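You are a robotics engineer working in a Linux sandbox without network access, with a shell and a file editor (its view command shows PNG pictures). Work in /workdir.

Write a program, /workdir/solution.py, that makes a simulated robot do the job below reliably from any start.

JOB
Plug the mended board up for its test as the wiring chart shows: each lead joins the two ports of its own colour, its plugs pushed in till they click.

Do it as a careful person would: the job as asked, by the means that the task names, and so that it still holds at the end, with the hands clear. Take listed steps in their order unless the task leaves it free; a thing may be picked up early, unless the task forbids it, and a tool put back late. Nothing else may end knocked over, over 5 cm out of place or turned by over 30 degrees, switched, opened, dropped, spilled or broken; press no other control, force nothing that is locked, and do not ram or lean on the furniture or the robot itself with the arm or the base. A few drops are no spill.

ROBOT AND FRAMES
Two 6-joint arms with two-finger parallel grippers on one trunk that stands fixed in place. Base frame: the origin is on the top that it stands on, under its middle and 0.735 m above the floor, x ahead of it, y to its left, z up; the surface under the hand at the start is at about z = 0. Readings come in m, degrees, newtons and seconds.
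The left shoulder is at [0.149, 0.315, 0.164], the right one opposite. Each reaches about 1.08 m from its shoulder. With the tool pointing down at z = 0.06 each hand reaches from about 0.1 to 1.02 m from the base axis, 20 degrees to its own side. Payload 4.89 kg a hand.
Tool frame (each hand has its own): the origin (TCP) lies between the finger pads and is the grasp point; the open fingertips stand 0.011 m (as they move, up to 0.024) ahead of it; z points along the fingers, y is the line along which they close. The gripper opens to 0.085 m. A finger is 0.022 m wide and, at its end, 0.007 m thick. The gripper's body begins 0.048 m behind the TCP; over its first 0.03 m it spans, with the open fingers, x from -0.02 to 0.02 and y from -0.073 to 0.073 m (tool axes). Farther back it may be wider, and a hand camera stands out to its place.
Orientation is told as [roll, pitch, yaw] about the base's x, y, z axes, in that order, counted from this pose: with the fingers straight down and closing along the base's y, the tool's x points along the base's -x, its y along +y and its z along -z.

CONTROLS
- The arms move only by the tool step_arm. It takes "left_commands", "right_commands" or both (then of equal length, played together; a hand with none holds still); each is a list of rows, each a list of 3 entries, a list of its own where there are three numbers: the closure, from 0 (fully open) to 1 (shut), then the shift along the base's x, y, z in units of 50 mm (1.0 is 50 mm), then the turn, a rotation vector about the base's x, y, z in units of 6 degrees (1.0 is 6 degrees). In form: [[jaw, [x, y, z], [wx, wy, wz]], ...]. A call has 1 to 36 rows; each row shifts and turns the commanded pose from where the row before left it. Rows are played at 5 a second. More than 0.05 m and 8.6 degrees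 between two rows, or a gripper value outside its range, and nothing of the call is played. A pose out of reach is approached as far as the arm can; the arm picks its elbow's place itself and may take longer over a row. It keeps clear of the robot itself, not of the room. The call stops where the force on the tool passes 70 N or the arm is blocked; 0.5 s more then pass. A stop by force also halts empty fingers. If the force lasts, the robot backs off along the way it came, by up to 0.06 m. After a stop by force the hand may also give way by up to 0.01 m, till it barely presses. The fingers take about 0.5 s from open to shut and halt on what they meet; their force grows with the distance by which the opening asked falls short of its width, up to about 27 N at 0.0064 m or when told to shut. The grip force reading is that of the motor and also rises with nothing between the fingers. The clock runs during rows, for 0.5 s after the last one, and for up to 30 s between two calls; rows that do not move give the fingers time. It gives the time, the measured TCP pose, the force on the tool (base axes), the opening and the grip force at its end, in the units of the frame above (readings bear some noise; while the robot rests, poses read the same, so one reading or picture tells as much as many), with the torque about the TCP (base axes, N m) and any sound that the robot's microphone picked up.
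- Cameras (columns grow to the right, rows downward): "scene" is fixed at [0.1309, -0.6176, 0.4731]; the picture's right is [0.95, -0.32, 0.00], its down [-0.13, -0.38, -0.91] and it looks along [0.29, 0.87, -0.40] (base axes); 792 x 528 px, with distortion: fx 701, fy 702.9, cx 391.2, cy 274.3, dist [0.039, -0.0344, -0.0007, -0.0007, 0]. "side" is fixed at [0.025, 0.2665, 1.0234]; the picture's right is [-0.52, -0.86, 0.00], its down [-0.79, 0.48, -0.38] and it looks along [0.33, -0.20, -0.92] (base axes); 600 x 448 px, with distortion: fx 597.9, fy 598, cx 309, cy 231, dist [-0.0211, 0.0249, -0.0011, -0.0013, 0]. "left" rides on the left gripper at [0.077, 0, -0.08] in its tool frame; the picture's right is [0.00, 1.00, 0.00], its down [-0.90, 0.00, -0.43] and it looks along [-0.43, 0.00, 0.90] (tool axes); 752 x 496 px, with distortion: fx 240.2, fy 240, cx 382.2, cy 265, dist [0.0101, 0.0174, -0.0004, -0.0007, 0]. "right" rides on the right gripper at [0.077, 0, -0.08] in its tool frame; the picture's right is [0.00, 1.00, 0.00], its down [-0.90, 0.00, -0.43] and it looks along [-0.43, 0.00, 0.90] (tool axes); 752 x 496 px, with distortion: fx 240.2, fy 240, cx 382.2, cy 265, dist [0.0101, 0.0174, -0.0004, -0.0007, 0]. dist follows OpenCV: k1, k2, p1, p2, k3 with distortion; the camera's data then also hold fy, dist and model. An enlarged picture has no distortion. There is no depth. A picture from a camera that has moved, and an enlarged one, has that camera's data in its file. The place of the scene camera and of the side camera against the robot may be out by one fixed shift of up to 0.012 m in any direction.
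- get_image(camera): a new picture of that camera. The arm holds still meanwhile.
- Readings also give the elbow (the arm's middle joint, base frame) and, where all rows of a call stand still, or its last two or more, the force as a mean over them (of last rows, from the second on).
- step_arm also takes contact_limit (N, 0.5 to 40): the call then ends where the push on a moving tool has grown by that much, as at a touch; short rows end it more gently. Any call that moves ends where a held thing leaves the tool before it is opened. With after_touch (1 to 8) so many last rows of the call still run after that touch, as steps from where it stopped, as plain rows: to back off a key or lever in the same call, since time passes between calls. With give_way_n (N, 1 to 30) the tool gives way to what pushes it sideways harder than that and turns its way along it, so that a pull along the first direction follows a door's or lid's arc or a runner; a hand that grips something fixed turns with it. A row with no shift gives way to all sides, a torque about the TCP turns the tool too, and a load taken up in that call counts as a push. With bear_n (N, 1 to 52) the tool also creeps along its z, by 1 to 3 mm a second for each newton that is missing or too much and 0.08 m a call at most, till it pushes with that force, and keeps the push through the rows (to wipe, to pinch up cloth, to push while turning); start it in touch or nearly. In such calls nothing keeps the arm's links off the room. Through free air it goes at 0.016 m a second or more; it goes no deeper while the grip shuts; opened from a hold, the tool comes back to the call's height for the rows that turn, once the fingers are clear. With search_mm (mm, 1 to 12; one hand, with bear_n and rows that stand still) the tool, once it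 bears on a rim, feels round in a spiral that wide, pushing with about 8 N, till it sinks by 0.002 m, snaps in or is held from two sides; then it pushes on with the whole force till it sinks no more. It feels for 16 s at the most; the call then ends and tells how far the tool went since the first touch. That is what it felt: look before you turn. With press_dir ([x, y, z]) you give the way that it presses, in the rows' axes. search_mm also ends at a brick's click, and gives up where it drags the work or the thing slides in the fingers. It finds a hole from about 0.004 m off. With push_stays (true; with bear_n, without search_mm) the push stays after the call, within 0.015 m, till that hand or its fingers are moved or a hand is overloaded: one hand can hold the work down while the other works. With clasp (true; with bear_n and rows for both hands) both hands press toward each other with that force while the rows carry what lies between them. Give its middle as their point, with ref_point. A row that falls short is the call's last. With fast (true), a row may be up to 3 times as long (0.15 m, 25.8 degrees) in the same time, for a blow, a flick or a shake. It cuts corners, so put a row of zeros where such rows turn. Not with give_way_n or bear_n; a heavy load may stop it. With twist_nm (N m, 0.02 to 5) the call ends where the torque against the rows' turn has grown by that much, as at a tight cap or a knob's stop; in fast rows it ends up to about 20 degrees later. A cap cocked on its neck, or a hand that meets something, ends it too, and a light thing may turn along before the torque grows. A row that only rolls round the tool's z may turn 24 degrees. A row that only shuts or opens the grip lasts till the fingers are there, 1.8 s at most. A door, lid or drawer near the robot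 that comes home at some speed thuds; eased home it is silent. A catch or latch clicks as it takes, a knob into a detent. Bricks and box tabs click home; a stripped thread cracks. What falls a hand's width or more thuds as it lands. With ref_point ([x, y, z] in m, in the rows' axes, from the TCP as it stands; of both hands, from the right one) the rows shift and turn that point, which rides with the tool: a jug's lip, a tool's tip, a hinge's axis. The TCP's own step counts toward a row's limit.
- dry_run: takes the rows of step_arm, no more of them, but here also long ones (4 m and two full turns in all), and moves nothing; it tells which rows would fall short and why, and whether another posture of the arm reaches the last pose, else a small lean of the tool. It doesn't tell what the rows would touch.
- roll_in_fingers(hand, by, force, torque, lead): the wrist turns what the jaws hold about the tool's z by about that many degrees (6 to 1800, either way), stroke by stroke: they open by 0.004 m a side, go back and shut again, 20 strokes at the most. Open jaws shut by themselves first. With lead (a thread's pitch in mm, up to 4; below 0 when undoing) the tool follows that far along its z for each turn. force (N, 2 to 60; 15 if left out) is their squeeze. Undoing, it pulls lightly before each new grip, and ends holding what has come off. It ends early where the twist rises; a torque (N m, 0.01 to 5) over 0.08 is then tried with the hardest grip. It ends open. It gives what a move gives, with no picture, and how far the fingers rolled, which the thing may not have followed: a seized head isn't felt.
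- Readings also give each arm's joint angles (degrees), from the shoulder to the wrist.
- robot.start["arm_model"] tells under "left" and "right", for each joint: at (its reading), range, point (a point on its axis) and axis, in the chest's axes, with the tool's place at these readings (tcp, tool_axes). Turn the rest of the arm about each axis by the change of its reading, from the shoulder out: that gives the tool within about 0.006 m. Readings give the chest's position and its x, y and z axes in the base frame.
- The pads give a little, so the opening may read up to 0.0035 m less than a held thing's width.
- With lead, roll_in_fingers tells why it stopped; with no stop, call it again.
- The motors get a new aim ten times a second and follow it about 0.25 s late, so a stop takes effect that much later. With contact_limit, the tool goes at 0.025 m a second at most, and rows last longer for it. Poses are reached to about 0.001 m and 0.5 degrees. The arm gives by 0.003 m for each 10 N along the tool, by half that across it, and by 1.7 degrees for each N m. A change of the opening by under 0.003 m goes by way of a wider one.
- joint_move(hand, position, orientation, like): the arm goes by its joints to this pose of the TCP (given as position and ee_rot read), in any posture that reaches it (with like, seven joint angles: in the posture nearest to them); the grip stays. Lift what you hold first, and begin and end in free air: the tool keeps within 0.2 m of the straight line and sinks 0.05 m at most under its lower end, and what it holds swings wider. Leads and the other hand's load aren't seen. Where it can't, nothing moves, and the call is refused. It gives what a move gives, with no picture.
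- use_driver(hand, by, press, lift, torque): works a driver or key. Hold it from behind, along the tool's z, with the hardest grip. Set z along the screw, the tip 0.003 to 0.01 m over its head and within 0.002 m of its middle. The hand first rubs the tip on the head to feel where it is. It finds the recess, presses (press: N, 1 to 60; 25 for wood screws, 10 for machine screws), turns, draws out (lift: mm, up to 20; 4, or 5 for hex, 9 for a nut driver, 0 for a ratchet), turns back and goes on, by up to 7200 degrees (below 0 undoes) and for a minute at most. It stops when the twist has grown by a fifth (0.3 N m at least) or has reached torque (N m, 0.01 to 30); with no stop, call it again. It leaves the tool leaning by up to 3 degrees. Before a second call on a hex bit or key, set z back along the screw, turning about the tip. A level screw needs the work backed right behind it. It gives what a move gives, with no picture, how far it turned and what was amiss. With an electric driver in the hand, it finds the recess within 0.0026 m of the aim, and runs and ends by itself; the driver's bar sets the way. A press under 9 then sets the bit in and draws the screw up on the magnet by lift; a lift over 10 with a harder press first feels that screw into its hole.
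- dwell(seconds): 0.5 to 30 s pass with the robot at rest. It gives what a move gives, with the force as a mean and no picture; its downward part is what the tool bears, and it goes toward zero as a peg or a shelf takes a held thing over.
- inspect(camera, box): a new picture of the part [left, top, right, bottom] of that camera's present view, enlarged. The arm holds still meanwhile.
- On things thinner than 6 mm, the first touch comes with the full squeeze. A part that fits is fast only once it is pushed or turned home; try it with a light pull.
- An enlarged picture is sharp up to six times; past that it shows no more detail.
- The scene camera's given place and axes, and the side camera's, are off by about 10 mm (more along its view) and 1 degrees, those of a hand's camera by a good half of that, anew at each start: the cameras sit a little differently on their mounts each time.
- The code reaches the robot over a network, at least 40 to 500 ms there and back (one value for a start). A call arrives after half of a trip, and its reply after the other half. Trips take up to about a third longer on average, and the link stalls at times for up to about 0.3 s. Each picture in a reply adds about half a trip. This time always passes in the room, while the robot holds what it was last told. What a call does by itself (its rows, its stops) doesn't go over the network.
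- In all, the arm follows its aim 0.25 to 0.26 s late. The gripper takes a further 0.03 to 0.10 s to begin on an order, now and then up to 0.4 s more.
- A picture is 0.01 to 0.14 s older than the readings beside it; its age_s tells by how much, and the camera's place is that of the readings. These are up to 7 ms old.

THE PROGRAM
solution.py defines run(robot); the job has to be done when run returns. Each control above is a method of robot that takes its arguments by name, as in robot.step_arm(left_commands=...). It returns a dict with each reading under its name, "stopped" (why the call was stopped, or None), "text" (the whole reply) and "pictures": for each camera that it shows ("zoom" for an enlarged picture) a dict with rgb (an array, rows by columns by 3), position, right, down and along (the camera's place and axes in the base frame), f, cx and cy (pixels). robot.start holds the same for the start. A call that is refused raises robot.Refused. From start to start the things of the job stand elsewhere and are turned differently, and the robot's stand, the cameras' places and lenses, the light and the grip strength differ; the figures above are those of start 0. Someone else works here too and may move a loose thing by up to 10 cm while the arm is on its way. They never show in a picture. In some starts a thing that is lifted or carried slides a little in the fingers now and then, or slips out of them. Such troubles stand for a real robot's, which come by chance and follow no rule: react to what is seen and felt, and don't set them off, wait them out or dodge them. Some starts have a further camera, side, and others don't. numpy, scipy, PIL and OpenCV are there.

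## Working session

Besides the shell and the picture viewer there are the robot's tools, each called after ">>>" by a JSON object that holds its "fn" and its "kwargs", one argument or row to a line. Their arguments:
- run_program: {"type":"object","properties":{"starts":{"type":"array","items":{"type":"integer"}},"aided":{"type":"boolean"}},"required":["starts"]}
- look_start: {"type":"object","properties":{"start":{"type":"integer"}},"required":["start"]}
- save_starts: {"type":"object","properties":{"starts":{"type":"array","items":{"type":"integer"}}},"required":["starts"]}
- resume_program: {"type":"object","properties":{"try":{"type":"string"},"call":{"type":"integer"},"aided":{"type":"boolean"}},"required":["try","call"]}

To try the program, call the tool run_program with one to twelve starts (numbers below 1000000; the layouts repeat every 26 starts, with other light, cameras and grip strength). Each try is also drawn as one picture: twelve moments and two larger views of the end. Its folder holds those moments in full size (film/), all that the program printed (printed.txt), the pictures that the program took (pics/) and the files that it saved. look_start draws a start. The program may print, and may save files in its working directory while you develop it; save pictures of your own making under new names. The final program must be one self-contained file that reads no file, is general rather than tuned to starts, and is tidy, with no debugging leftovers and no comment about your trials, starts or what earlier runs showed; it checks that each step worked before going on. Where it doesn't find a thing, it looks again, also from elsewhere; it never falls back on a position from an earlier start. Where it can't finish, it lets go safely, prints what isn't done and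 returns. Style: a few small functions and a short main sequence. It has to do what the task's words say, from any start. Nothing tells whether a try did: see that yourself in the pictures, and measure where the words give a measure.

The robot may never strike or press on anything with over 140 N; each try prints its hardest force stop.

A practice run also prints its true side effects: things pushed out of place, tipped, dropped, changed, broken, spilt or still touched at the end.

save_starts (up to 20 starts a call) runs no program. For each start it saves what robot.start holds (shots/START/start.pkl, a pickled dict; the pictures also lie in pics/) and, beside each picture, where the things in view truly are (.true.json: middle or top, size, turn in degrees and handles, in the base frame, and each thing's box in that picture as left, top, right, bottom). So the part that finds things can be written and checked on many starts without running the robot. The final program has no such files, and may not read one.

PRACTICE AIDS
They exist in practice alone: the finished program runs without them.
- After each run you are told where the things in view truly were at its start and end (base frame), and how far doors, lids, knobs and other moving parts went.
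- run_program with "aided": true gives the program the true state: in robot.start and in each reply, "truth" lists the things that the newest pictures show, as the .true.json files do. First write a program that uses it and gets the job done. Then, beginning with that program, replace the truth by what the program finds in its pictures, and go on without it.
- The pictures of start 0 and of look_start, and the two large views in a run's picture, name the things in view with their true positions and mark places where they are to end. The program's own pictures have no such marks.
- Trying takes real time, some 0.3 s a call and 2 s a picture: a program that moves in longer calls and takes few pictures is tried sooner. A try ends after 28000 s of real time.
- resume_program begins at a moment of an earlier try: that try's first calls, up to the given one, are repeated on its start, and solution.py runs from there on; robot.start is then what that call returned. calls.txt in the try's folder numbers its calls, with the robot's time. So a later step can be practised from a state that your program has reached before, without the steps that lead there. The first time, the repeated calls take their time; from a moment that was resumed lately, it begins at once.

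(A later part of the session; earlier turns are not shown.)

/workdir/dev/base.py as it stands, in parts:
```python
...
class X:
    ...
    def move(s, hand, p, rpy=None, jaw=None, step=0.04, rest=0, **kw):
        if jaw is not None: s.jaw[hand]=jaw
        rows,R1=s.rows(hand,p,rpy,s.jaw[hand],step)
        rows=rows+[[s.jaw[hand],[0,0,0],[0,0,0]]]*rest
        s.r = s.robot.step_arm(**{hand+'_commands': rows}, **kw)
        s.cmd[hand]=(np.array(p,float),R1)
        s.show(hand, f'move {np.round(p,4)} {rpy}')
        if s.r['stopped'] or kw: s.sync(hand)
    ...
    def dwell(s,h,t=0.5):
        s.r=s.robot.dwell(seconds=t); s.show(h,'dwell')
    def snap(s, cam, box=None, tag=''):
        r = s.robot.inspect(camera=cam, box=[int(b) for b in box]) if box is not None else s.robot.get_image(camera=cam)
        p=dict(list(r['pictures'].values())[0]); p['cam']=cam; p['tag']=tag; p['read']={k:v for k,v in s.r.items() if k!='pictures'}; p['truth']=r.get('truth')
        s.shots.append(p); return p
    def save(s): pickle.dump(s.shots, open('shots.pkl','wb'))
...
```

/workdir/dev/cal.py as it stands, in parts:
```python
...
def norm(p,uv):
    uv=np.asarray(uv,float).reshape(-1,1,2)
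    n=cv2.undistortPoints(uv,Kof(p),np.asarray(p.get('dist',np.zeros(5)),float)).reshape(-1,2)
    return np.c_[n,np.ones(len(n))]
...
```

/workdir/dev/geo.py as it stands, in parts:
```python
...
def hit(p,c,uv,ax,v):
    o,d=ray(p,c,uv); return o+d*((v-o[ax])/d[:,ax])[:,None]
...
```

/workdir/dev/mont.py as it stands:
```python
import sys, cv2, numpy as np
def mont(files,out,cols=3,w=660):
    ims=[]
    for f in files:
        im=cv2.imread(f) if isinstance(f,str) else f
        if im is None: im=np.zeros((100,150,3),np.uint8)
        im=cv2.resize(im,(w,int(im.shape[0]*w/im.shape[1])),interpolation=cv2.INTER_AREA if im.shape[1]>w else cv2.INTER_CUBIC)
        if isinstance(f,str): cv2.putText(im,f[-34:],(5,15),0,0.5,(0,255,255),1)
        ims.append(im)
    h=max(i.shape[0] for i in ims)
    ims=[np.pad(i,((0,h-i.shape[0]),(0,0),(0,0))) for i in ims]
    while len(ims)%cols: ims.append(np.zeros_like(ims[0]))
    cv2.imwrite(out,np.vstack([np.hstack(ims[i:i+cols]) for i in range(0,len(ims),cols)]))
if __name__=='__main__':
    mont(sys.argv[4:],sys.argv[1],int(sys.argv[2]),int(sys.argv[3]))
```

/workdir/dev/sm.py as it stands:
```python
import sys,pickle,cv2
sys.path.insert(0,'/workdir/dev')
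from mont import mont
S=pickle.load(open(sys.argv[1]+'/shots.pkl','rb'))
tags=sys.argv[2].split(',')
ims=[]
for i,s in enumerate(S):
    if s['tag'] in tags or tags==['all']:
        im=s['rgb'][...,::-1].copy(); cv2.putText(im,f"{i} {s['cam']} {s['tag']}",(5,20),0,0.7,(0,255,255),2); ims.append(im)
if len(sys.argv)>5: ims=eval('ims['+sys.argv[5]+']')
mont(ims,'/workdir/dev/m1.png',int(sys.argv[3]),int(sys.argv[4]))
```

View /workdir/dev/m1.png

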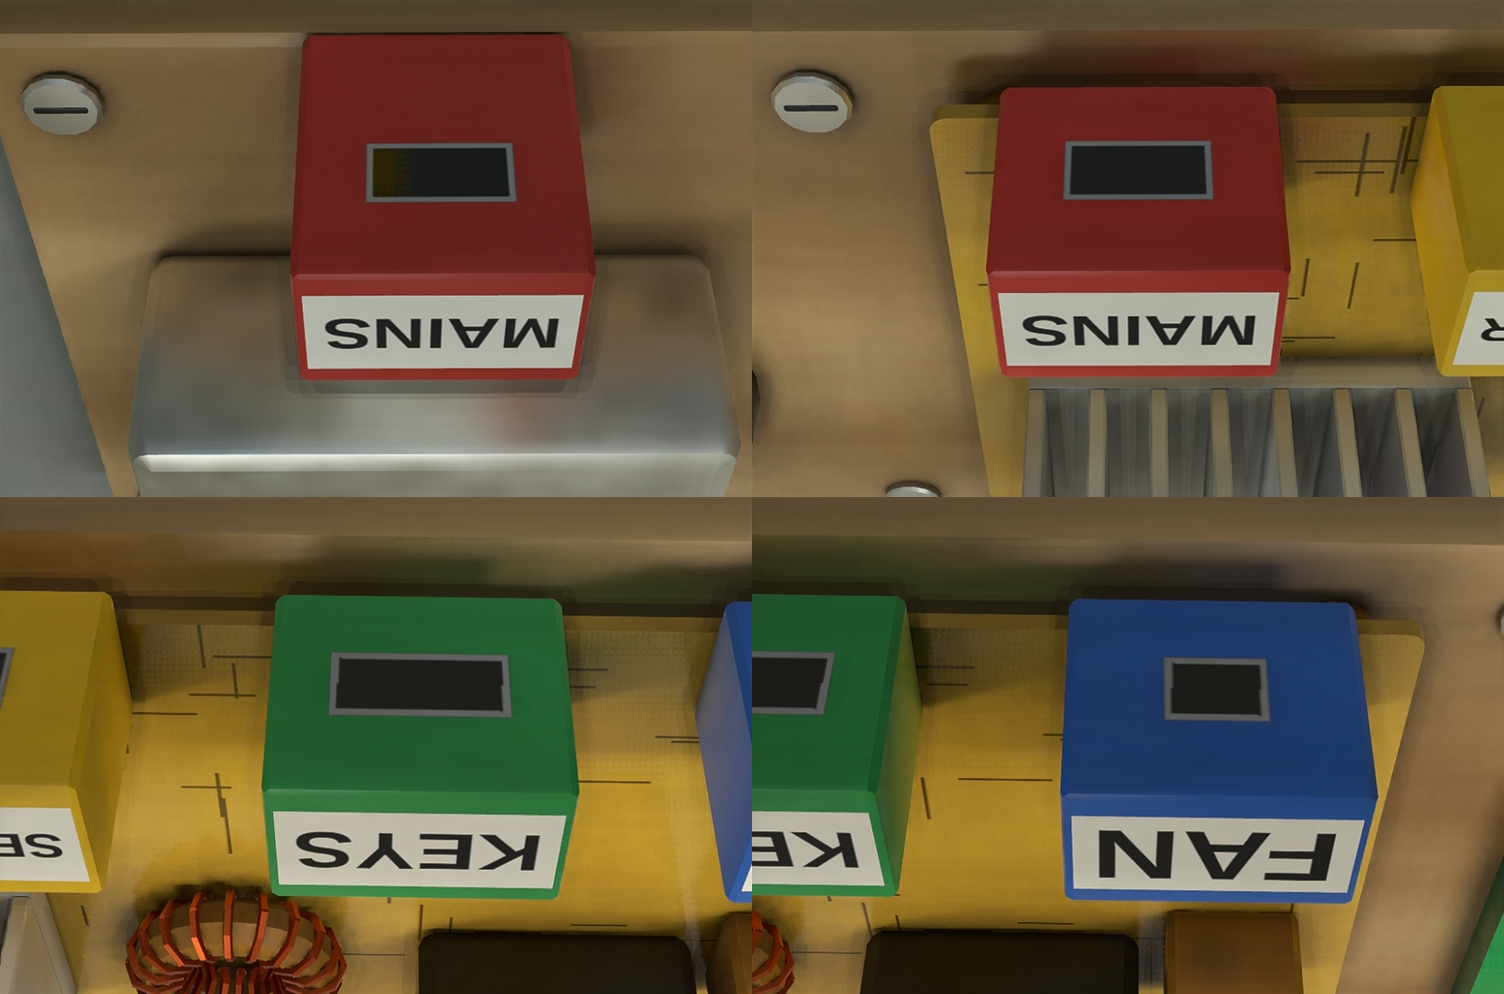

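```bash
cd /workdir; cat > dev/portgeo.py <<'E'
from geo import *
S=pickle.load(open('/workdir/runs/004_start0/shots.pkl','rb'))
C={'right':np.r_[np.array([-5.69,1.59,7.27])/1000,np.radians([.206,-.35,.047])],'left':np.r_[np.array([-2.55,-.37,11.64])/1000,np.radians([.118,.015,-.72])]}
def quad(p,chan,mask,sign):
    cn=max(cv2.findContours(mask.astype(np.uint8),cv2.RETR_EXTERNAL,cv2.CHAIN_APPROX_NONE)[0],key=cv2.contourArea)
    hu=cv2.convexHull(cn); q=cv2.approxPolyN(hu,4).reshape(4,2).astype(float)
    ctr=q.mean(0); q=q[np.argsort(np.arctan2(*(q-ctr).T[::-1]))]
    L=[]
    for a,b in zip(q,np.roll(q,-1,0)):
        t=(b-a)/np.linalg.norm(b-a); n=np.array([t[1],-t[0]])
        s=np.linspace(.12,.88,30)[:,None]*(b-a)+a; r=np.arange(-5,5.01,.25)
        pts=s[:,None]+r[None,:,None]*n
        pr=map_coordinates(chan,[pts[...,1],pts[...,0]],order=1)
        g=sign*gaussian_filter1d(pr,4,axis=1,order=1)
        k=g[:,1:-1].argmax(1)+1; i=np.arange(len(k)); d=0.5*(g[i,k-1]-g[i,k+1])/(g[i,k-1]-2*g[i,k]+g[i,k+1])
        e=s+(r[k]+d*.25)[:,None]*n
        vx,vy,x0,y0=cv2.fitLine(e.astype(np.float32),cv2.DIST_HUBER,0,.01,.01).ravel(); L.append(np.cross([x0,y0,1],[x0+vx,y0+vy,1]))
    out=[np.cross(L[i-1],L[i]) for i in range(4)]
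    return np.array([o[:2]/o[2] for o in out])
for i in (17,19,21,23,41,43,45):
    p=S[i]; c=C[p['cam']]; im=p['rgb'].astype(np.float32); mn=im.min(2); ch=im.max(2)-mn
    def comp(m,near):
        n,lab,st,ce=cv2.connectedComponentsWithStats(m.astype(np.uint8))
        k=min([k for k in range(1,n) if st[k,4]>2500],key=lambda k:np.linalg.norm(ce[k]-near)); return lab==k
    ctr={17:440,19:390,21:385,23:450,41:420,43:465,45:405}[i]
    lq=quad(p,mn,comp((mn>130)&(ch<40),[ctr,340]),-1)
    hq=quad(p,ch,comp(ch<35,[ctr,175]),1)
    iq=quad(p,mn,comp((im.max(2)<60),[ctr,175]),1)
    Lw=hit(p,c,lq,2,0.0443)*1000
    print(i,'label ctr',Lw.mean(0).round(2),'w',(Lw[1,1]-Lw[0,1]).round(2),(Lw[2,1]-Lw[3,1]).round(2),'d',(Lw[3,0]-Lw[0,0]).round(2),(Lw[2,0]-Lw[1,0]).round(2),'yaw',np.degrees(np.arctan2(Lw[0,0]-Lw[1,0]+Lw[3,0]-Lw[2,0],Lw[1,1]-Lw[0,1]+Lw[2,1]-Lw[3,1])).round(2))
    # x of the face from the symmetry + view
    for nm,q in (('frame',hq),('dark',iq)):
        H=hit(p,c,q,0,0.390)*1000
        print('    ',nm,H.mean(0).round(2),'w',(H[1,1]-H[0,1]).round(2),(H[2,1]-H[3,1]).round(2),'h',(H[3,2]-H[0,2]).round(2),(H[2,2]-H[1,2]).round(2))
    if i in(21,): 
        print('top front edge',hit(p,c,[[385,271],[385,376]],2,0.0443), 'bottom',hit(p,c,[[385,88]],0,0.39))
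E
cd dev; python3 portgeo.py
```

```text
17 label ctr [400.94 -85.18  44.3 ] w 26.16 26.17 d 12.17 12.13 yaw 0.06
     frame [390.   -85.26  33.35] w 14.15 14.13 h 7.5 7.53
     dark [390.   -85.26  33.35] w 12.79 12.81 h 6.14 6.14
19 label ctr [401.2  19.8  44.3] w 26.18 26.19 d 12.17 12.16 yaw 0.1
     frame [390.    19.8   33.57] w 11.77 11.78 h 7.47 7.48
     dark [390.    19.8   33.57] w 10.5 10.5 h 6.13 6.13
21 label ctr [400.86 103.91  44.3 ] w 26.15 26.17 d 12.15 12.19 yaw 0.16
     frame [390.   103.89  33.29] w 14.15 14.13 h 7.51 7.52
     dark [390.   103.89  33.29] w 12.82 12.82 h 6.15 6.15
top front edge [[0.39152967 0.1038111  0.0443    ]
 [0.40891297 0.10379579 0.0443    ]] bottom [[0.39       0.10383733 0.02244648]]
23 label ctr [401.28 148.1   44.3 ] w 26.22 26.22 d 12.19 12.14 yaw 0.06
     frame [390.   147.98  33.62] w 11.78 11.78 h 7.47 7.46
     dark [390.   147.98  33.63] w 10.5 10.51 h 6.12 6.13
41 label ctr [400.02 191.4   44.3 ] w 26.11 26.13 d 12.12 12.15 yaw 0.19
     frame [390.   191.34  32.61] w 16.63 16.63 h 7.64 7.64
     dark [390.   191.34  32.61] w 15.17 15.16 h 5.97 5.97
43 label ctr [400.42 235.51  44.3 ] w 26.17 26.19 d 12.18 12.18 yaw 0.18
     frame [390.   235.39  32.92] w 9.65 9.66 h 7.6 7.6
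     dark [390.   235.39  32.92] w 8.12 8.11 h 5.96 5.95
45 label ctr [400.04 319.59  44.3 ] w 26.11 26.13 d 12.14 12.14 yaw 0.18
     frame [390.   319.53  32.62] w 16.64 16.63 h 7.66 7.64
     dark [390.   319.53  32.62] w 15.17 15.18 h 5.96 5.98
```

```bash
cd /workdir; cat dev/base.py - > solution.py <<'E'
def tr(x,name):
    T=x.shots[-1]['truth'] or []
    for t in T:
        if name in t['name']: print('   truth',{k:v for k,v in t.items() if k!='box'})
def run(robot):
    x=X(robot); h='right'
    # finger length at several openings
    for jaw in (0.5,0.62,0.78):
        x.move(h,[0.30,0.12,0.035],[0,0,0],jaw=jaw,rest=3)
        x.move(h,[0.30,0.12,0.012],step=0.001,contact_limit=3); x.dwell(h)
        x.move(h,[0.30,0.12,0.035])
    c=np.array([0.319,0.198]); yaw=7; d=np.array([np.cos(np.radians(yaw)),np.sin(np.radians(yaw))])
    g=c-0.006*d
    x.move(h,[*g,0.06],[0,0,yaw],jaw=0.55,rest=2); x.snap(h,tag='a'); x.snap(h,[335,225,461,308],tag='a')
    x.move(h,[*g,0.026],rest=1); x.snap(h,tag='a'); x.snap(h,[335,265,461,348],tag='a')
    x.move(h,[*g,0.026],jaw=1,rest=2); x.snap(h,tag='a'); x.snap(h,[335,265,461,348],tag='a'); tr(x,'red')
    x.move(h,[*g,0.075],rest=1); x.snap(h,tag='a'); x.snap(h,[335,265,461,348],tag='a'); tr(x,'red')
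    x.move(h,[0.355,0.1039,0.075],[0,0,0],step=0.02); 
    x.move(h,[0.355,0.1039,0.0535],rest=2);x.snap(h,tag='a'); x.snap(h,[335,275,461,358],tag='a'); tr(x,'red'); x.snap('scene',tag='a')
    x.move(h,[0.362,0.1039,0.0535],rest=2);x.snap(h,[335,275,461,358],tag='a'); tr(x,'red')
    x.save()
E
```

```text
(no output)
```

>>> {"fn": "run_program", "kwargs": {
  "starts": [0],
  "aided": true
}}

```text
start 0: the program ran to its end; ended at 35 s after 31 calls; force stops 0; side effects: rig mains lead b is still touched; picture: runs/005_start0/film.png
truly, at the start (base frame, m): blue lead middle [0.258, 0.0, 0.003]; blue plug middle [0.348, 0.046, 0.006], turned -78.0 degrees; blue plug middle [0.359, -0.005, 0.006], turned -78.0 degrees; green lead middle [0.154, 0.295, 0.003]; green plug middle [0.234, 0.358, 0.006], turned -67.0 degrees; green plug middle [0.254, 0.31, 0.006], turned -67.0 degrees; yellow lead middle [0.246, -0.086, 0.003]; yellow plug middle [0.341, -0.051, 0.006], turned -85.0 degrees; yellow plug middle [0.346, -0.103, 0.006], turned -85.0 degrees; red lead middle [0.218, 0.211, 0.003]; red plug middle [0.312, 0.249, 0.006], turned -83.0 degrees; red plug middle [0.319, 0.198, 0.006], turned -83.0 degrees; wiring chart middle [0.591, 0.166, 0.133], turned -90.0 degrees; red scrap tray middle [0.32, 0.595, 0.014], turned -90.0 degrees; new copper stator middle [0.41, 0.715, 0.019], turned -90.0 degrees; burnt stator middle [0.235, 0.715, 0.019], turned -90.0 degrees
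truly, at the end (base frame, m): blue lead middle [0.258, 0.0, 0.003]; blue plug middle [0.348, 0.046, 0.006], turned -78.0 degrees; blue plug middle [0.359, -0.005, 0.006], turned -78.0 degrees; green lead middle [0.154, 0.295, 0.003]; green plug middle [0.234, 0.358, 0.006], turned -67.0 degrees; green plug middle [0.254, 0.31, 0.006], turned -67.0 degrees; yellow lead middle [0.246, -0.086, 0.003]; yellow plug middle [0.341, -0.051, 0.006], turned -85.0 degrees; yellow plug middle [0.346, -0.103, 0.006], turned -85.0 degrees; red lead middle [0.255, 0.145, 0.01]; red plug middle [0.316, 0.248, 0.006], turned -51.0 degrees; red plug middle [0.367, 0.103, 0.033], turned -90.0 degrees; wiring chart middle [0.591, 0.166, 0.133], turned -90.0 degrees; blue relay middle [0.325, -0.25, 0.014], turned -90.0 degrees; red scrap tray middle [0.32, 0.595, 0.014], turned -90.0 degrees; round buzzer middle [0.27, -0.25, 0.011], turned -90.0 degrees
ht move [0.313  0.1973 0.075 ] None -> [0.3122, 0.1963, 0.0753] [-0.2, 0.0, 6.9] F [0.3, -0.3, -0.6] M [0.02, 0.01, -0.01] w 0.0182 26.9 None []
   truth {'name': 'red lead', 'centre': [0.221, 0.208, 0.018], 'corners': [[0.3, 0.195, 0.056], [0.294, 0.247, 0.006], [0.16, 0.214, 0.002], [0.163, 0.178, 0.008]], 'top_z': 0.056}
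   truth {'name': 'red plug', 'centre': [0.312, 0.249, 0.006], 'size': [0.018, 0.012, 0.038], 'yaw': -83.0, 'tilt': 90, 'foot_top_z': [0.0, 0.012]}
   truth {'name': 'red plug', 'centre': [0.318, 0.197, 0.055], 'size': [0.018, 0.012, 0.038], 'yaw': -83.0, 'tilt': 90, 'foot_top_z': [0.049, 0.062]}
   truth {'name': 'red scrap tray', 'centre': [0.32, 0.595, 0.014], 'size': [0.125, 0.125, 0.028], 'yaw': -90.0, 'tilt': 0, 'foot_top_z': [0.0, 0.028]}
31.8 right move [0.355  0.1039 0.075 ] [0, 0, 0] -> [0.3552, 0.1033, 0.0751] [0.1, 0.2, 0.0] F [0.4, -0.2, -0.7] M [0.03, 0.01, 0.0] w 0.0182 26.8 None []
33.0 right move [0.355  0.1039 0.0535] None -> [0.3548, 0.1029, 0.0526] [0.0, 0.2, 0.0] F [-0.3, -0.4, 0.0] M [0.01, -0.02, 0.01] w 0.0182 27.1 None []
   truth {'name': 'red lead', 'centre': [0.252, 0.145, 0.01], 'corners': [[0.343, 0.103, 0.033], [0.302, 0.237, 0.006], [0.194, 0.147, 0.002], [0.203, 0.106, 0.005]], 'top_z': 0.033}
   truth {'name': 'red plug', 'centre': [0.316, 0.248, 0.006], 'size': [0.018, 0.012, 0.038], 'yaw': -51.0, 'tilt': 90, 'foot_top_z': [0.0, 0.012]}
   truth {'name': 'red plug', 'centre': [0.361, 0.103, 0.033], 'size': [0.018, 0.012, 0.038], 'yaw': -90.0, 'tilt': 90, 'foot_top_z': [0.027, 0.039]}
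   truth {'name': 'red scrap tray', 'centre': [0.32, 0.595, 0.014], 'size': [0.125, 0.125, 0.028], 'yaw': -90.0, 'tilt': 0, 'foot_top_z': [0.0, 0.028]}
35.0 right move [0.362  0.1039 0.0535] None -> [0.3609, 0.1033, 0.0527] [0.0, 0.2, 0.0] F [0.3, 0.5, -0.8] M [0.01, 0.01, -0.01] w 0.0182 27.0 None []
   truth {'name': 'red lead', 'centre': [0.255, 0.145, 0.01], 'corners': [[0.349, 0.103, 0.033], [0.302, 0.237, 0.006], [0.196, 0.145, 0.002], [0.209, 0.105, 0.005]], 'top_z': 0.033}
   truth {'name': 'red plug', 'centre': [0.316, 0.248, 0.006], 'size': [0.018, 0.012, 0.038], 'yaw': -51.0, 'tilt': 90, 'foot_top_z': [0.0, 0.012]}
   truth {'name': 'red plug', 'centre': [0.367, 0.103, 0.033], 'size': [0.018, 0.012, 0.038], 'yaw': -90.0, 'tilt': 90, 'foot_top_z': [0.027, 0.039]}
   truth {'name': 'red scrap tray', 'centre': [0.32, 0.595, 0.014], 'size': [0.125, 0.125, 0.028], 'yaw': -90.0, 'tilt': 0, 'foot_top_z': [0.0, 0.028]}
```

```bash
cd /workdir; grep -v truth runs/005_start0/printed.txt | cut -c1-260; python3 dev/sm.py runs/005_start0 all 3 640
```

```text
3.0 right move [0.3   0.12  0.035] [0, 0, 0] -> [0.2994, 0.1198, 0.0352] [0.0, 0.0, 0.0] F [-0.1, 0.2, -0.2] M [0.0, 0.01, 0.03] w 0.0427 0.0 None []
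6.6 right move [0.3   0.12  0.012] None -> [0.2997, 0.1194, 0.0223] [0.0, 0.0, 0.0] F [-0.2, 0.0, -0.8] M [-0.01, -0.02, -0.02] w 0.0427 0.1 stopped in row 15 (right hand): the force on the tool changed by as much as was asked; the commanded pose now lies on t
7.8 right dwell -> [0.2997, 0.1194, 0.0224] [0.0, 0.0, 0.0] F [0.4, 0.1, -0.2] M [0.0, -0.03, -0.03] w 0.0427 0.2 None []
8.6 right move [0.3   0.12  0.035] None -> [0.3002, 0.1207, 0.0351] [0.1, 0.0, 0.0] F [0.1, -0.1, -0.2] M [-0.01, 0.02, 0.02] w 0.0427 0.2 None []
10.3 right move [0.3   0.12  0.035] [0, 0, 0] -> [0.3002, 0.1207, 0.0349] [0.0, 0.0, 0.0] F [-0.7, -0.3, -0.3] M [-0.03, -0.04, 0.03] w 0.0321 0.0 None []
13.6 right move [0.3   0.12  0.012] None -> [0.3004, 0.1209, 0.0235] [0.0, 0.0, 0.0] F [0.4, -0.4, 0.8] M [0.0, 0.0, 0.01] w 0.0321 0.0 stopped in row 14 (right hand): the force on the tool changed by as much as was asked; the commanded pose now lies on the ro
14.8 right dwell -> [0.3004, 0.1209, 0.0235] [0.0, 0.0, 0.0] F [0.4, 0.2, 0.2] M [-0.01, 0.03, 0.0] w 0.0321 0.0 None []
15.6 right move [0.3   0.12  0.035] None -> [0.2999, 0.1198, 0.036] [0.1, 0.0, 0.0] F [-0.6, -0.3, 0.6] M [-0.02, 0.02, 0.01] w 0.0321 0.1 None []
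17.3 right move [0.3   0.12  0.035] [0, 0, 0] -> [0.2997, 0.1195, 0.0356] [0.0, 0.0, 0.0] F [-1.2, 0.4, 0.4] M [0.0, -0.01, -0.04] w 0.0187 0.1 None []
20.6 right move [0.3   0.12  0.012] None -> [0.3, 0.1195, 0.0242] [0.0, 0.0, 0.0] F [-0.1, -0.2, 0.8] M [0.01, 0.0, 0.0] w 0.0187 0.1 stopped in row 13 (right hand): the force on the tool changed by as much as was asked; the commanded pose now lies on the row'
21.7 right dwell -> [0.3, 0.1196, 0.0242] [0.0, 0.0, 0.0] F [0.3, -0.3, 0.0] M [0.02, 0.0, -0.01] w 0.0187 0.0 None []
22.6 right move [0.3   0.12  0.035] None -> [0.3, 0.1203, 0.0349] [0.1, 0.0, 0.0] F [-0.4, -0.4, 0.3] M [0.03, -0.02, 0.01] w 0.0187 0.0 None []
24.2 right move [0.313  0.1973 0.06  ] [0, 0, 7] -> [0.3126, 0.1971, 0.0595] [-0.2, 0.0, 6.9] F [0.2, -0.1, 0.1] M [0.06, -0.04, 0.0] w 0.0378 0.0 None []
25.7 right move [0.313  0.1973 0.026 ] None -> [0.313, 0.1974, 0.0259] [-0.2, 0.0, 6.9] F [-0.8, -0.3, -0.5] M [0.02, 0.01, 0.01] w 0.0378 0.1 None []
27.7 right move [0.313  0.1973 0.026 ] None -> [0.313, 0.1973, 0.0257] [-0.1, 0.0, 6.9] F [0.7, 0.3, 1.3] M [0.02, 0.0, 0.0] w 0.0182 26.6 None []
29.4 right move [0.313  0.1973 0.075 ] None -> [0.3122, 0.1963, 0.0753] [-0.2, 0.0, 6.9] F [0.3, -0.3, -0.6] M [0.02, 0.01, -0.01] w 0.0182 26.9 None []
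31.8 right move [0.355  0.1039 0.075 ] [0, 0, 0] -> [0.3552, 0.1033, 0.0751] [0.1, 0.2, 0.0] F [0.4, -0.2, -0.7] M [0.03, 0.01, 0.0] w 0.0182 26.8 None []
33.0 right move [0.355  0.1039 0.0535] None -> [0.3548, 0.1029, 0.0526] [0.0, 0.2, 0.0] F [-0.3, -0.4, 0.0] M [0.01, -0.02, 0.01] w 0.0182 27.1 None []
35.0 right move [0.362  0.1039 0.0535] None -> [0.3609, 0.1033, 0.0527] [0.0, 0.2, 0.0] F [0.3, 0.5, -0.8] M [0.01, 0.01, -0.01] w 0.0182 27.0 None []
```

View /workdir/dev/m1.png

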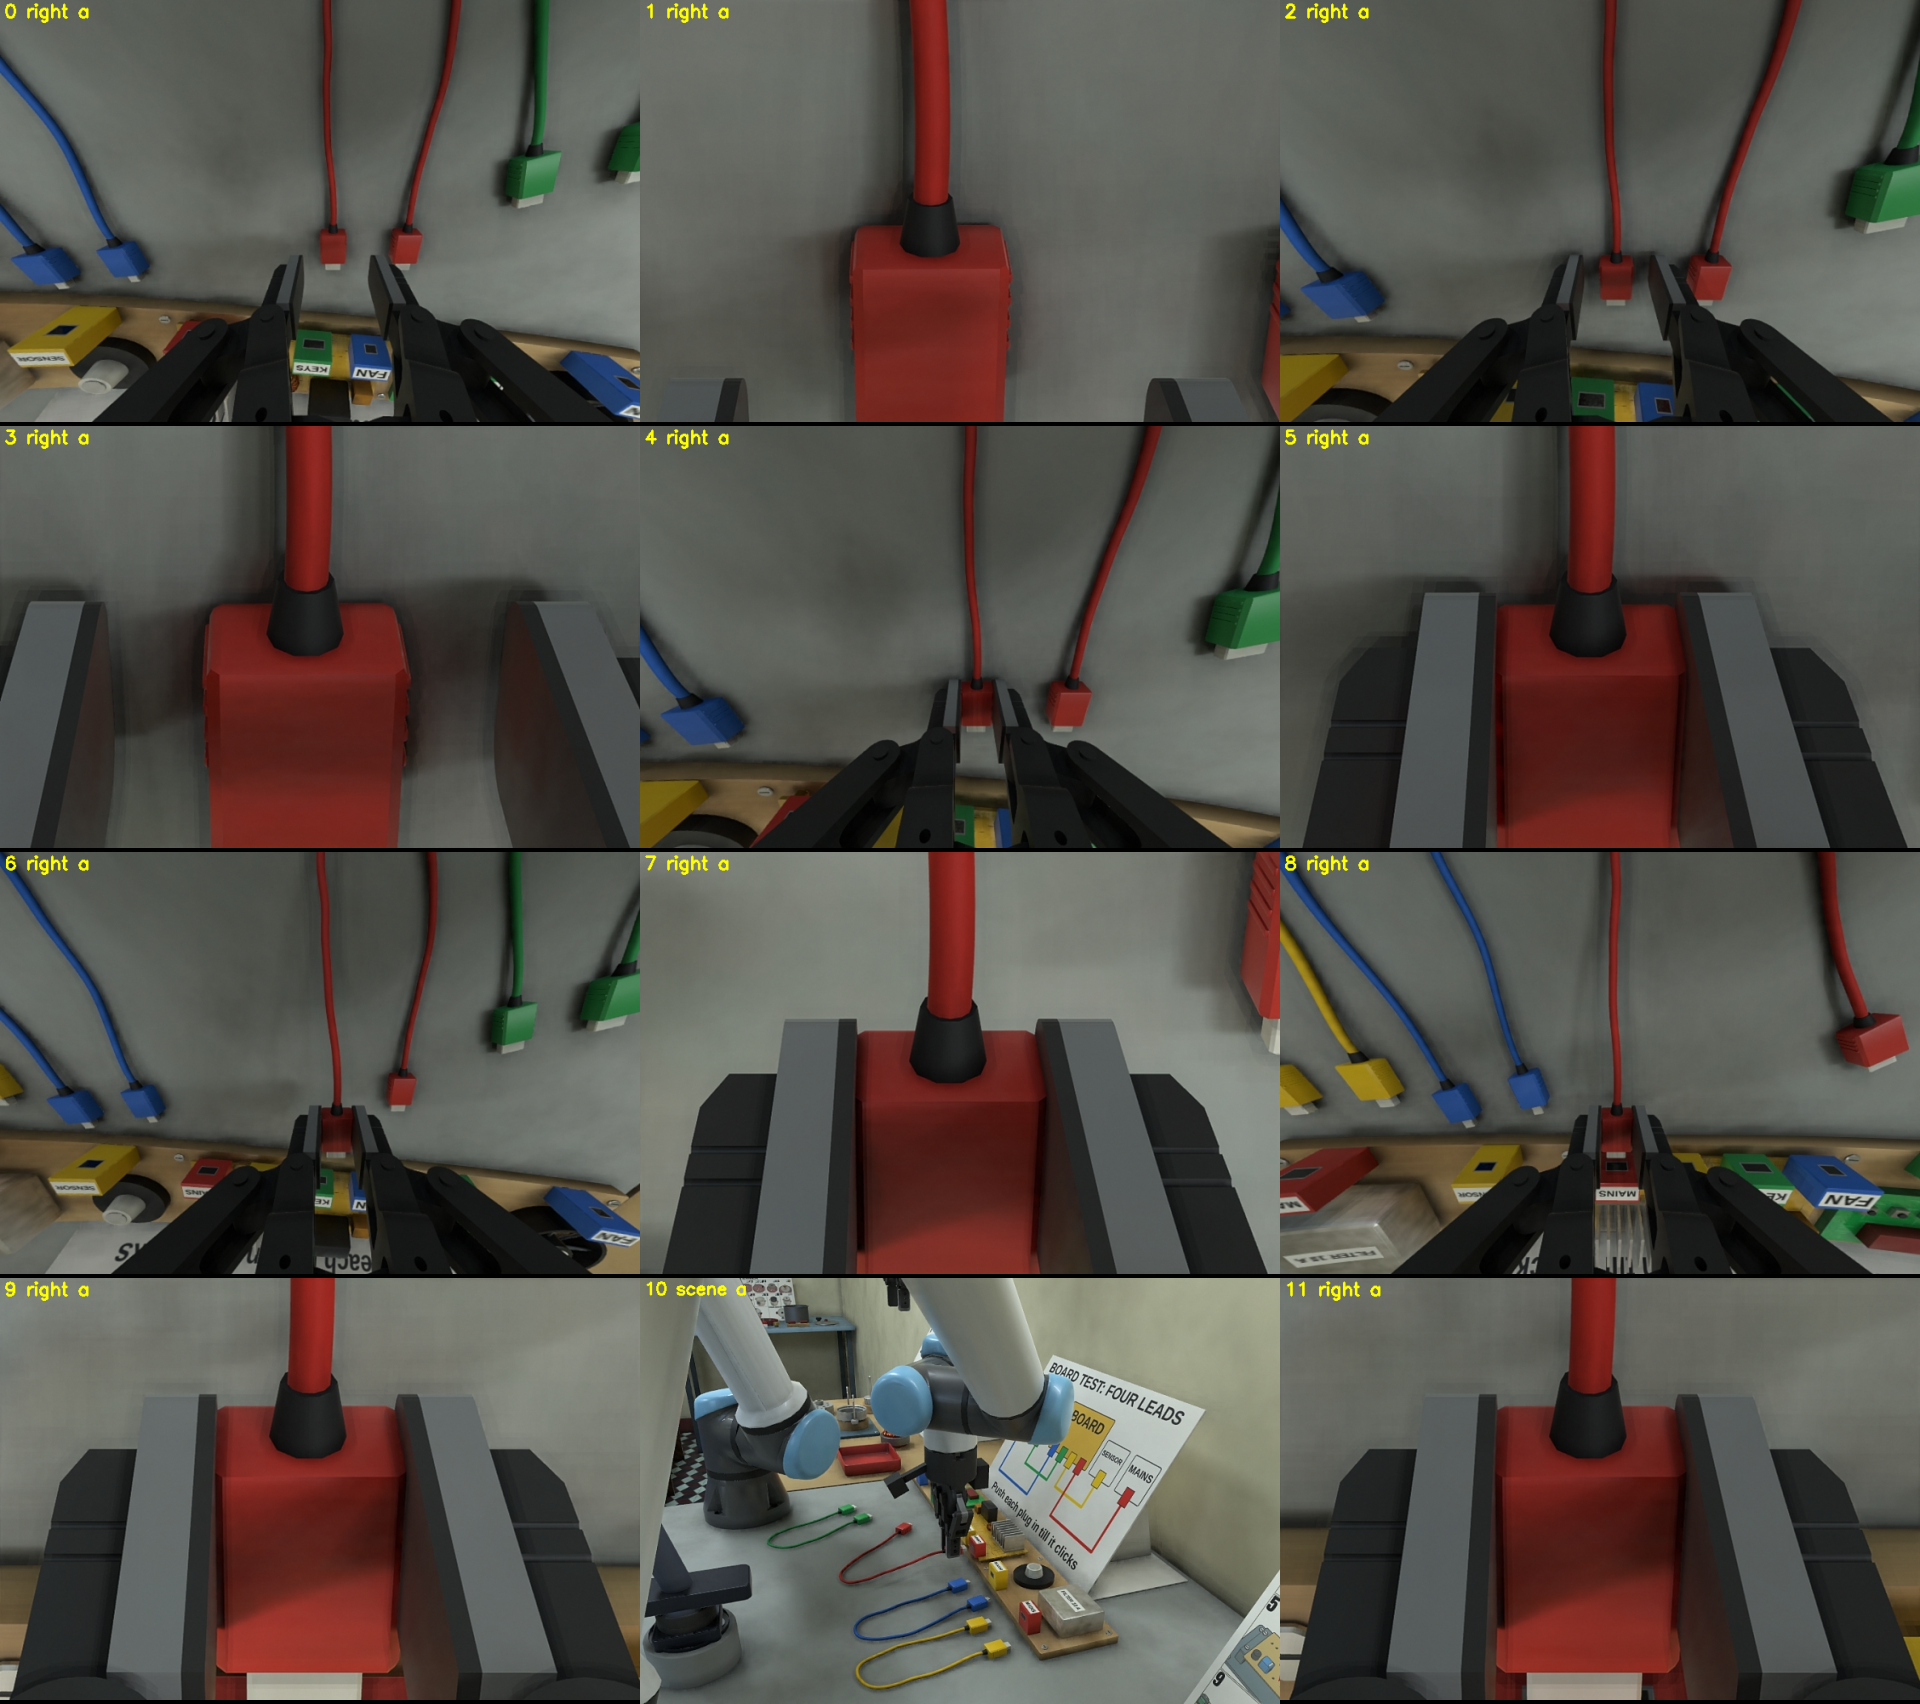

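```bash
cd /workdir; cat dev/base.py - > solution.py <<'E'
def tr(x,name):
    T=x.shots[-1]['truth'] or []
    for t in T:
        if t['name']==name: print('   truth',t['centre'],t['yaw'],t['tilt'])
def run(robot):
    x=X(robot); h='right'; x.jaw[h]=1
    x.move(h,[0.362,0.1039,0.0535],[0,0,0],rest=2)
    x.snap(h,[335,300,461,383],tag='a')
    for xx in np.arange(0.364,0.383,0.001):
        x.move(h,[xx,0.1039,0.0535],rest=2)
        if round(xx*1000)%3==0: x.snap(h,[335,300,461,383],tag='a'); tr(x,'red plug')
        if abs(x.r['right_contact_force'][0])>22: break
    x.snap(h,[335,300,461,383],tag='a'); tr(x,'red plug')
    for k in range(12):
        xx-=0.001
        x.move(h,[xx,0.1039,0.0535],rest=2)
    x.snap(h,[335,300,461,383],tag='a'); tr(x,'red plug')
    x.save()
E
tail -3 runs/005_start0/calls.txt
```

```text
29 33.6 s get_image
30 35.0 s step_arm
31 35.1 s inspect
```

>>> {"fn": "resume_program", "kwargs": {
  "try": "005_start0",
  "call": 30,
  "aided": true
}}

```text
start 0: the program ran to its end; ended at 76 s after 40 calls; force stops 0; side effects: rig mains lead b is still touched; picture: runs/006_start0/film.png
truly, at the start (base frame, m): blue lead middle [0.258, 0.0, 0.003]; blue plug middle [0.348, 0.046, 0.006], turned -78.0 degrees; blue plug middle [0.359, -0.005, 0.006], turned -78.0 degrees; green lead middle [0.154, 0.295, 0.003]; green plug middle [0.234, 0.358, 0.006], turned -67.0 degrees; green plug middle [0.254, 0.31, 0.006], turned -67.0 degrees; yellow lead middle [0.246, -0.086, 0.003]; yellow plug middle [0.341, -0.051, 0.006], turned -85.0 degrees; yellow plug middle [0.346, -0.103, 0.006], turned -85.0 degrees; red lead middle [0.218, 0.211, 0.003]; red plug middle [0.312, 0.249, 0.006], turned -83.0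 degrees; red plug middle [0.319, 0.198, 0.006], turned -83.0 degrees; wiring chart middle [0.591, 0.166, 0.133], turned -90.0 degrees; red scrap tray middle [0.32, 0.595, 0.014], turned -90.0 degrees; new copper stator middle [0.41, 0.715, 0.019], turned -90.0 degrees; burnt stator middle [0.235, 0.715, 0.019], turned -90.0 degrees
truly, at the end (base frame, m): blue lead middle [0.258, 0.0, 0.003]; blue plug middle [0.348, 0.046, 0.006], turned -78.0 degrees; blue plug middle [0.359, -0.005, 0.006], turned -78.0 degrees; green lead middle [0.154, 0.295, 0.003]; green plug middle [0.234, 0.358, 0.006], turned -67.0 degrees; green plug middle [0.254, 0.31, 0.006], turned -67.0 degrees; yellow lead middle [0.246, -0.086, 0.003]; yellow plug middle [0.341, -0.051, 0.006], turned -85.0 degrees; yellow plug middle [0.346, -0.103, 0.006], turned -85.0 degrees; red lead middle [0.262, 0.142, 0.01]; red plug middle [0.316, 0.248, 0.006], turned -49.0 degrees; red plug middle [0.378, 0.104, 0.032], turned -90.0 degrees; wiring chart middle [0.591, 0.166, 0.133], turned -90.0 degrees; blue relay middle [0.325, -0.25, 0.014], turned -90.0 degrees; red scrap tray middle [0.32, 0.595, 0.014], turned -90.0 degrees; round buzzer middle [0.27, -0.25, 0.011], turned -90.0 degrees
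2, 0.104, 0.0528] [-0.2, 0.7, -0.2] F [-16.9, -1.2, -0.3] M [-0.03, 0.27, 0.0] w 0.0179 26.2 None []
59.0 right move [0.38   0.1039 0.0535] None -> [0.3732, 0.104, 0.0529] [-0.2, 0.8, -0.1] F [-19.7, -0.6, 1.2] M [-0.03, 0.33, -0.01] w 0.0179 27.1 None []
60.2 right move [0.381  0.1039 0.0535] None -> [0.3733, 0.104, 0.0529] [-0.3, 1.0, -0.1] F [-23.9, -1.5, 2.2] M [-0.03, 0.34, -0.05] w 0.0179 26.6 None []
   truth [0.316, 0.248, 0.006] -50.0 90
   truth [0.379, 0.104, 0.033] -90.0 88
   truth [0.316, 0.248, 0.006] -50.0 90
   truth [0.379, 0.104, 0.033] -90.0 88
61.9 right move [0.38   0.1039 0.0535] None -> [0.3733, 0.1041, 0.0529] [-0.3, 0.9, -0.2] F [-20.2, -3.7, 2.1] M [-0.06, 0.31, -0.09] w 0.0179 26.5 None []
63.2 right move [0.379  0.1039 0.0535] None -> [0.3732, 0.104, 0.0528] [-0.2, 0.7, -0.1] F [-16.5, -1.2, 0.5] M [-0.03, 0.25, -0.01] w 0.0179 26.6 None []
64.4 right move [0.378  0.1039 0.0535] None -> [0.3732, 0.1041, 0.0528] [-0.2, 0.6, -0.2] F [-14.7, -3.1, 0.1] M [-0.02, 0.23, -0.01] w 0.0179 27.2 None []
65.6 right move [0.377  0.1039 0.0535] None -> [0.3731, 0.104, 0.0527] [-0.1, 0.4, -0.1] F [-10.4, 0.3, 0.2] M [-0.03, 0.17, 0.0] w 0.0179 26.8 None []
66.9 right move [0.376  0.1039 0.0535] None -> [0.3731, 0.104, 0.0527] [-0.1, 0.3, -0.2] F [-7.8, -0.6, -1.6] M [-0.02, 0.15, -0.03] w 0.0179 26.8 None []
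68.1 right move [0.375  0.1039 0.0535] None -> [0.3731, 0.104, 0.0527] [-0.2, 0.3, -0.2] F [-7.7, -1.1, -1.0] M [0.0, 0.14, -0.05] w 0.0179 26.3 None []
69.4 right move [0.374  0.1039 0.0535] None -> [0.373, 0.1041, 0.0526] [-0.2, 0.1, -0.2] F [-4.4, -1.2, -1.1] M [-0.03, 0.11, -0.04] w 0.0179 27.1 None []
70.6 right move [0.373  0.1039 0.0535] None -> [0.373, 0.104, 0.0526] [-0.1, 0.0, -0.2] F [-0.1, 0.6, -3.4] M [-0.01, 0.06, 0.04] w 0.0179 26.4 None []
71.9 right move [0.372  0.1039 0.0535] None -> [0.3729, 0.104, 0.0525] [-0.1, -0.2, -0.3] F [2.7, -0.2, -3.3] M [-0.01, 0.06, -0.01] w 0.0179 26.8 None []
73.1 right move [0.371  0.1039 0.0535] None -> [0.3728, 0.1041, 0.0525] [-0.2, -0.3, -0.3] F [5.2, -0.4, -3.7] M [0.0, -0.04, 0.0] w 0.0179 27.0 None []
74.4 right move [0.37   0.1039 0.0535] None -> [0.3726, 0.1043, 0.0526] [-0.1, -0.4, -0.3] F [8.6, -0.1, -3.8] M [0.02, -0.09, 0.03] w 0.0179 26.3 None []
75.7 right move [0.369  0.1039 0.0535] None -> [0.3721, 0.1043, 0.0526] [-0.1, -0.4, -0.3] F [7.9, 1.1, -4.6] M [0.01, -0.1, 0.0] w 0.0179 26.2 None []
   truth [0.316, 0.248, 0.006] -49.0 90
   truth [0.378, 0.104, 0.032] -90.0 89
```

```bash
cd /workdir; grep -v truth runs/006_start0/printed.txt | cut -c1-260 | head -20; python3 dev/sm.py runs/006_start0 all 3 640
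```

```text
36.1 right move [0.362  0.1039 0.0535] [0, 0, 0] -> [0.3619, 0.1038, 0.053] [-0.1, -0.1, -0.2] F [-0.3, 0.2, 0.0] M [0.02, 0.02, 0.0] w 0.0179 26.6 None []
37.6 right move [0.364  0.1039 0.0535] None -> [0.3637, 0.1042, 0.0537] [-0.1, -0.1, -0.2] F [-0.1, -0.1, -0.3] M [0.02, -0.01, 0.0] w 0.0179 25.9 None []
38.8 right move [0.365  0.1039 0.0535] None -> [0.3643, 0.1045, 0.0528] [-0.1, 0.0, -0.3] F [-1.2, -0.2, -2.6] M [-0.02, 0.08, -0.02] w 0.0179 27.5 None []
40.1 right move [0.366  0.1039 0.0535] None -> [0.3656, 0.1039, 0.0528] [-0.1, 0.1, -0.2] F [-0.9, 0.6, -3.0] M [0.01, 0.11, 0.03] w 0.0179 26.9 None []
41.6 right move [0.367  0.1039 0.0535] None -> [0.3662, 0.1046, 0.0528] [-0.1, 0.1, -0.2] F [-2.0, -0.4, -3.2] M [-0.02, 0.09, 0.03] w 0.0179 27.1 None []
42.9 right move [0.368  0.1039 0.0535] None -> [0.3663, 0.1045, 0.0528] [-0.1, 0.1, -0.2] F [-3.6, -0.4, -3.0] M [0.02, 0.14, 0.03] w 0.0179 26.5 None []
44.1 right move [0.369  0.1039 0.0535] None -> [0.3666, 0.1045, 0.0528] [-0.2, 0.3, -0.2] F [-6.3, -1.5, -1.8] M [-0.02, 0.17, -0.01] w 0.0179 26.9 None []
45.6 right move [0.37   0.1039 0.0535] None -> [0.368, 0.1042, 0.0529] [-0.2, 0.3, -0.2] F [-6.7, -1.2, -2.1] M [-0.04, 0.19, -0.02] w 0.0179 27.0 None []
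46.9 right move [0.371  0.1039 0.0535] None -> [0.3685, 0.1041, 0.053] [-0.1, 0.4, -0.2] F [-8.3, -0.2, -1.3] M [-0.04, 0.2, -0.04] w 0.0179 26.8 None []
48.2 right move [0.372  0.1039 0.0535] None -> [0.3688, 0.1041, 0.0531] [-0.1, 0.4, -0.2] F [-8.6, -0.8, -1.7] M [0.02, 0.21, -0.06] w 0.0179 26.3 None []
49.6 right move [0.373  0.1039 0.0535] None -> [0.369, 0.1041, 0.0531] [-0.1, 0.5, -0.2] F [-10.0, -0.6, -1.5] M [0.02, 0.28, -0.01] w 0.0179 27.2 None []
50.9 right move [0.374  0.1039 0.0535] None -> [0.3718, 0.104, 0.0528] [-0.1, 0.4, -0.2] F [-8.1, 0.0, -2.3] M [-0.04, 0.2, -0.02] w 0.0179 26.5 None ['heard: snap']
52.1 right move [0.375  0.1039 0.0535] None -> [0.3726, 0.1042, 0.0529] [-0.1, 0.3, -0.2] F [-8.4, 0.4, -0.4] M [0.02, 0.21, -0.01] w 0.0179 26.5 None []
53.6 right move [0.376  0.1039 0.0535] None -> [0.3731, 0.1042, 0.0528] [-0.1, 0.4, -0.2] F [-9.0, 0.6, -0.4] M [0.01, 0.21, -0.04] w 0.0179 26.6 None []
54.8 right move [0.377  0.1039 0.0535] None -> [0.3731, 0.1039, 0.0528] [-0.1, 0.4, -0.2] F [-11.0, 0.3, -0.8] M [-0.01, 0.22, 0.01] w 0.0179 26.4 None []
56.1 right move [0.378  0.1039 0.0535] None -> [0.3731, 0.104, 0.0528] [-0.2, 0.6, -0.2] F [-14.4, -1.7, 0.9] M [-0.05, 0.25, -0.08] w 0.0179 26.5 None []
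57.7 right move [0.379  0.1039 0.0535] None -> [0.3732, 0.104, 0.0528] [-0.2, 0.7, -0.2] F [-16.9, -1.2, -0.3] M [-0.03, 0.27, 0.0] w 0.0179 26.2 None []
59.0 right move [0.38   0.1039 0.0535] None -> [0.3732, 0.104, 0.0529] [-0.2, 0.8, -0.1] F [-19.7, -0.6, 1.2] M [-0.03, 0.33, -0.01] w 0.0179 27.1 None []
60.2 right move [0.381  0.1039 0.0535] None -> [0.3733, 0.104, 0.0529] [-0.3, 1.0, -0.1] F [-23.9, -1.5, 2.2] M [-0.03, 0.34, -0.05] w 0.0179 26.6 None []
61.9 right move [0.38   0.1039 0.0535] None -> [0.3733, 0.1041, 0.0529] [-0.3, 0.9, -0.2] F [-20.2, -3.7, 2.1] M [-0.06, 0.31, -0.09] w 0.0179 26.5 None []
```

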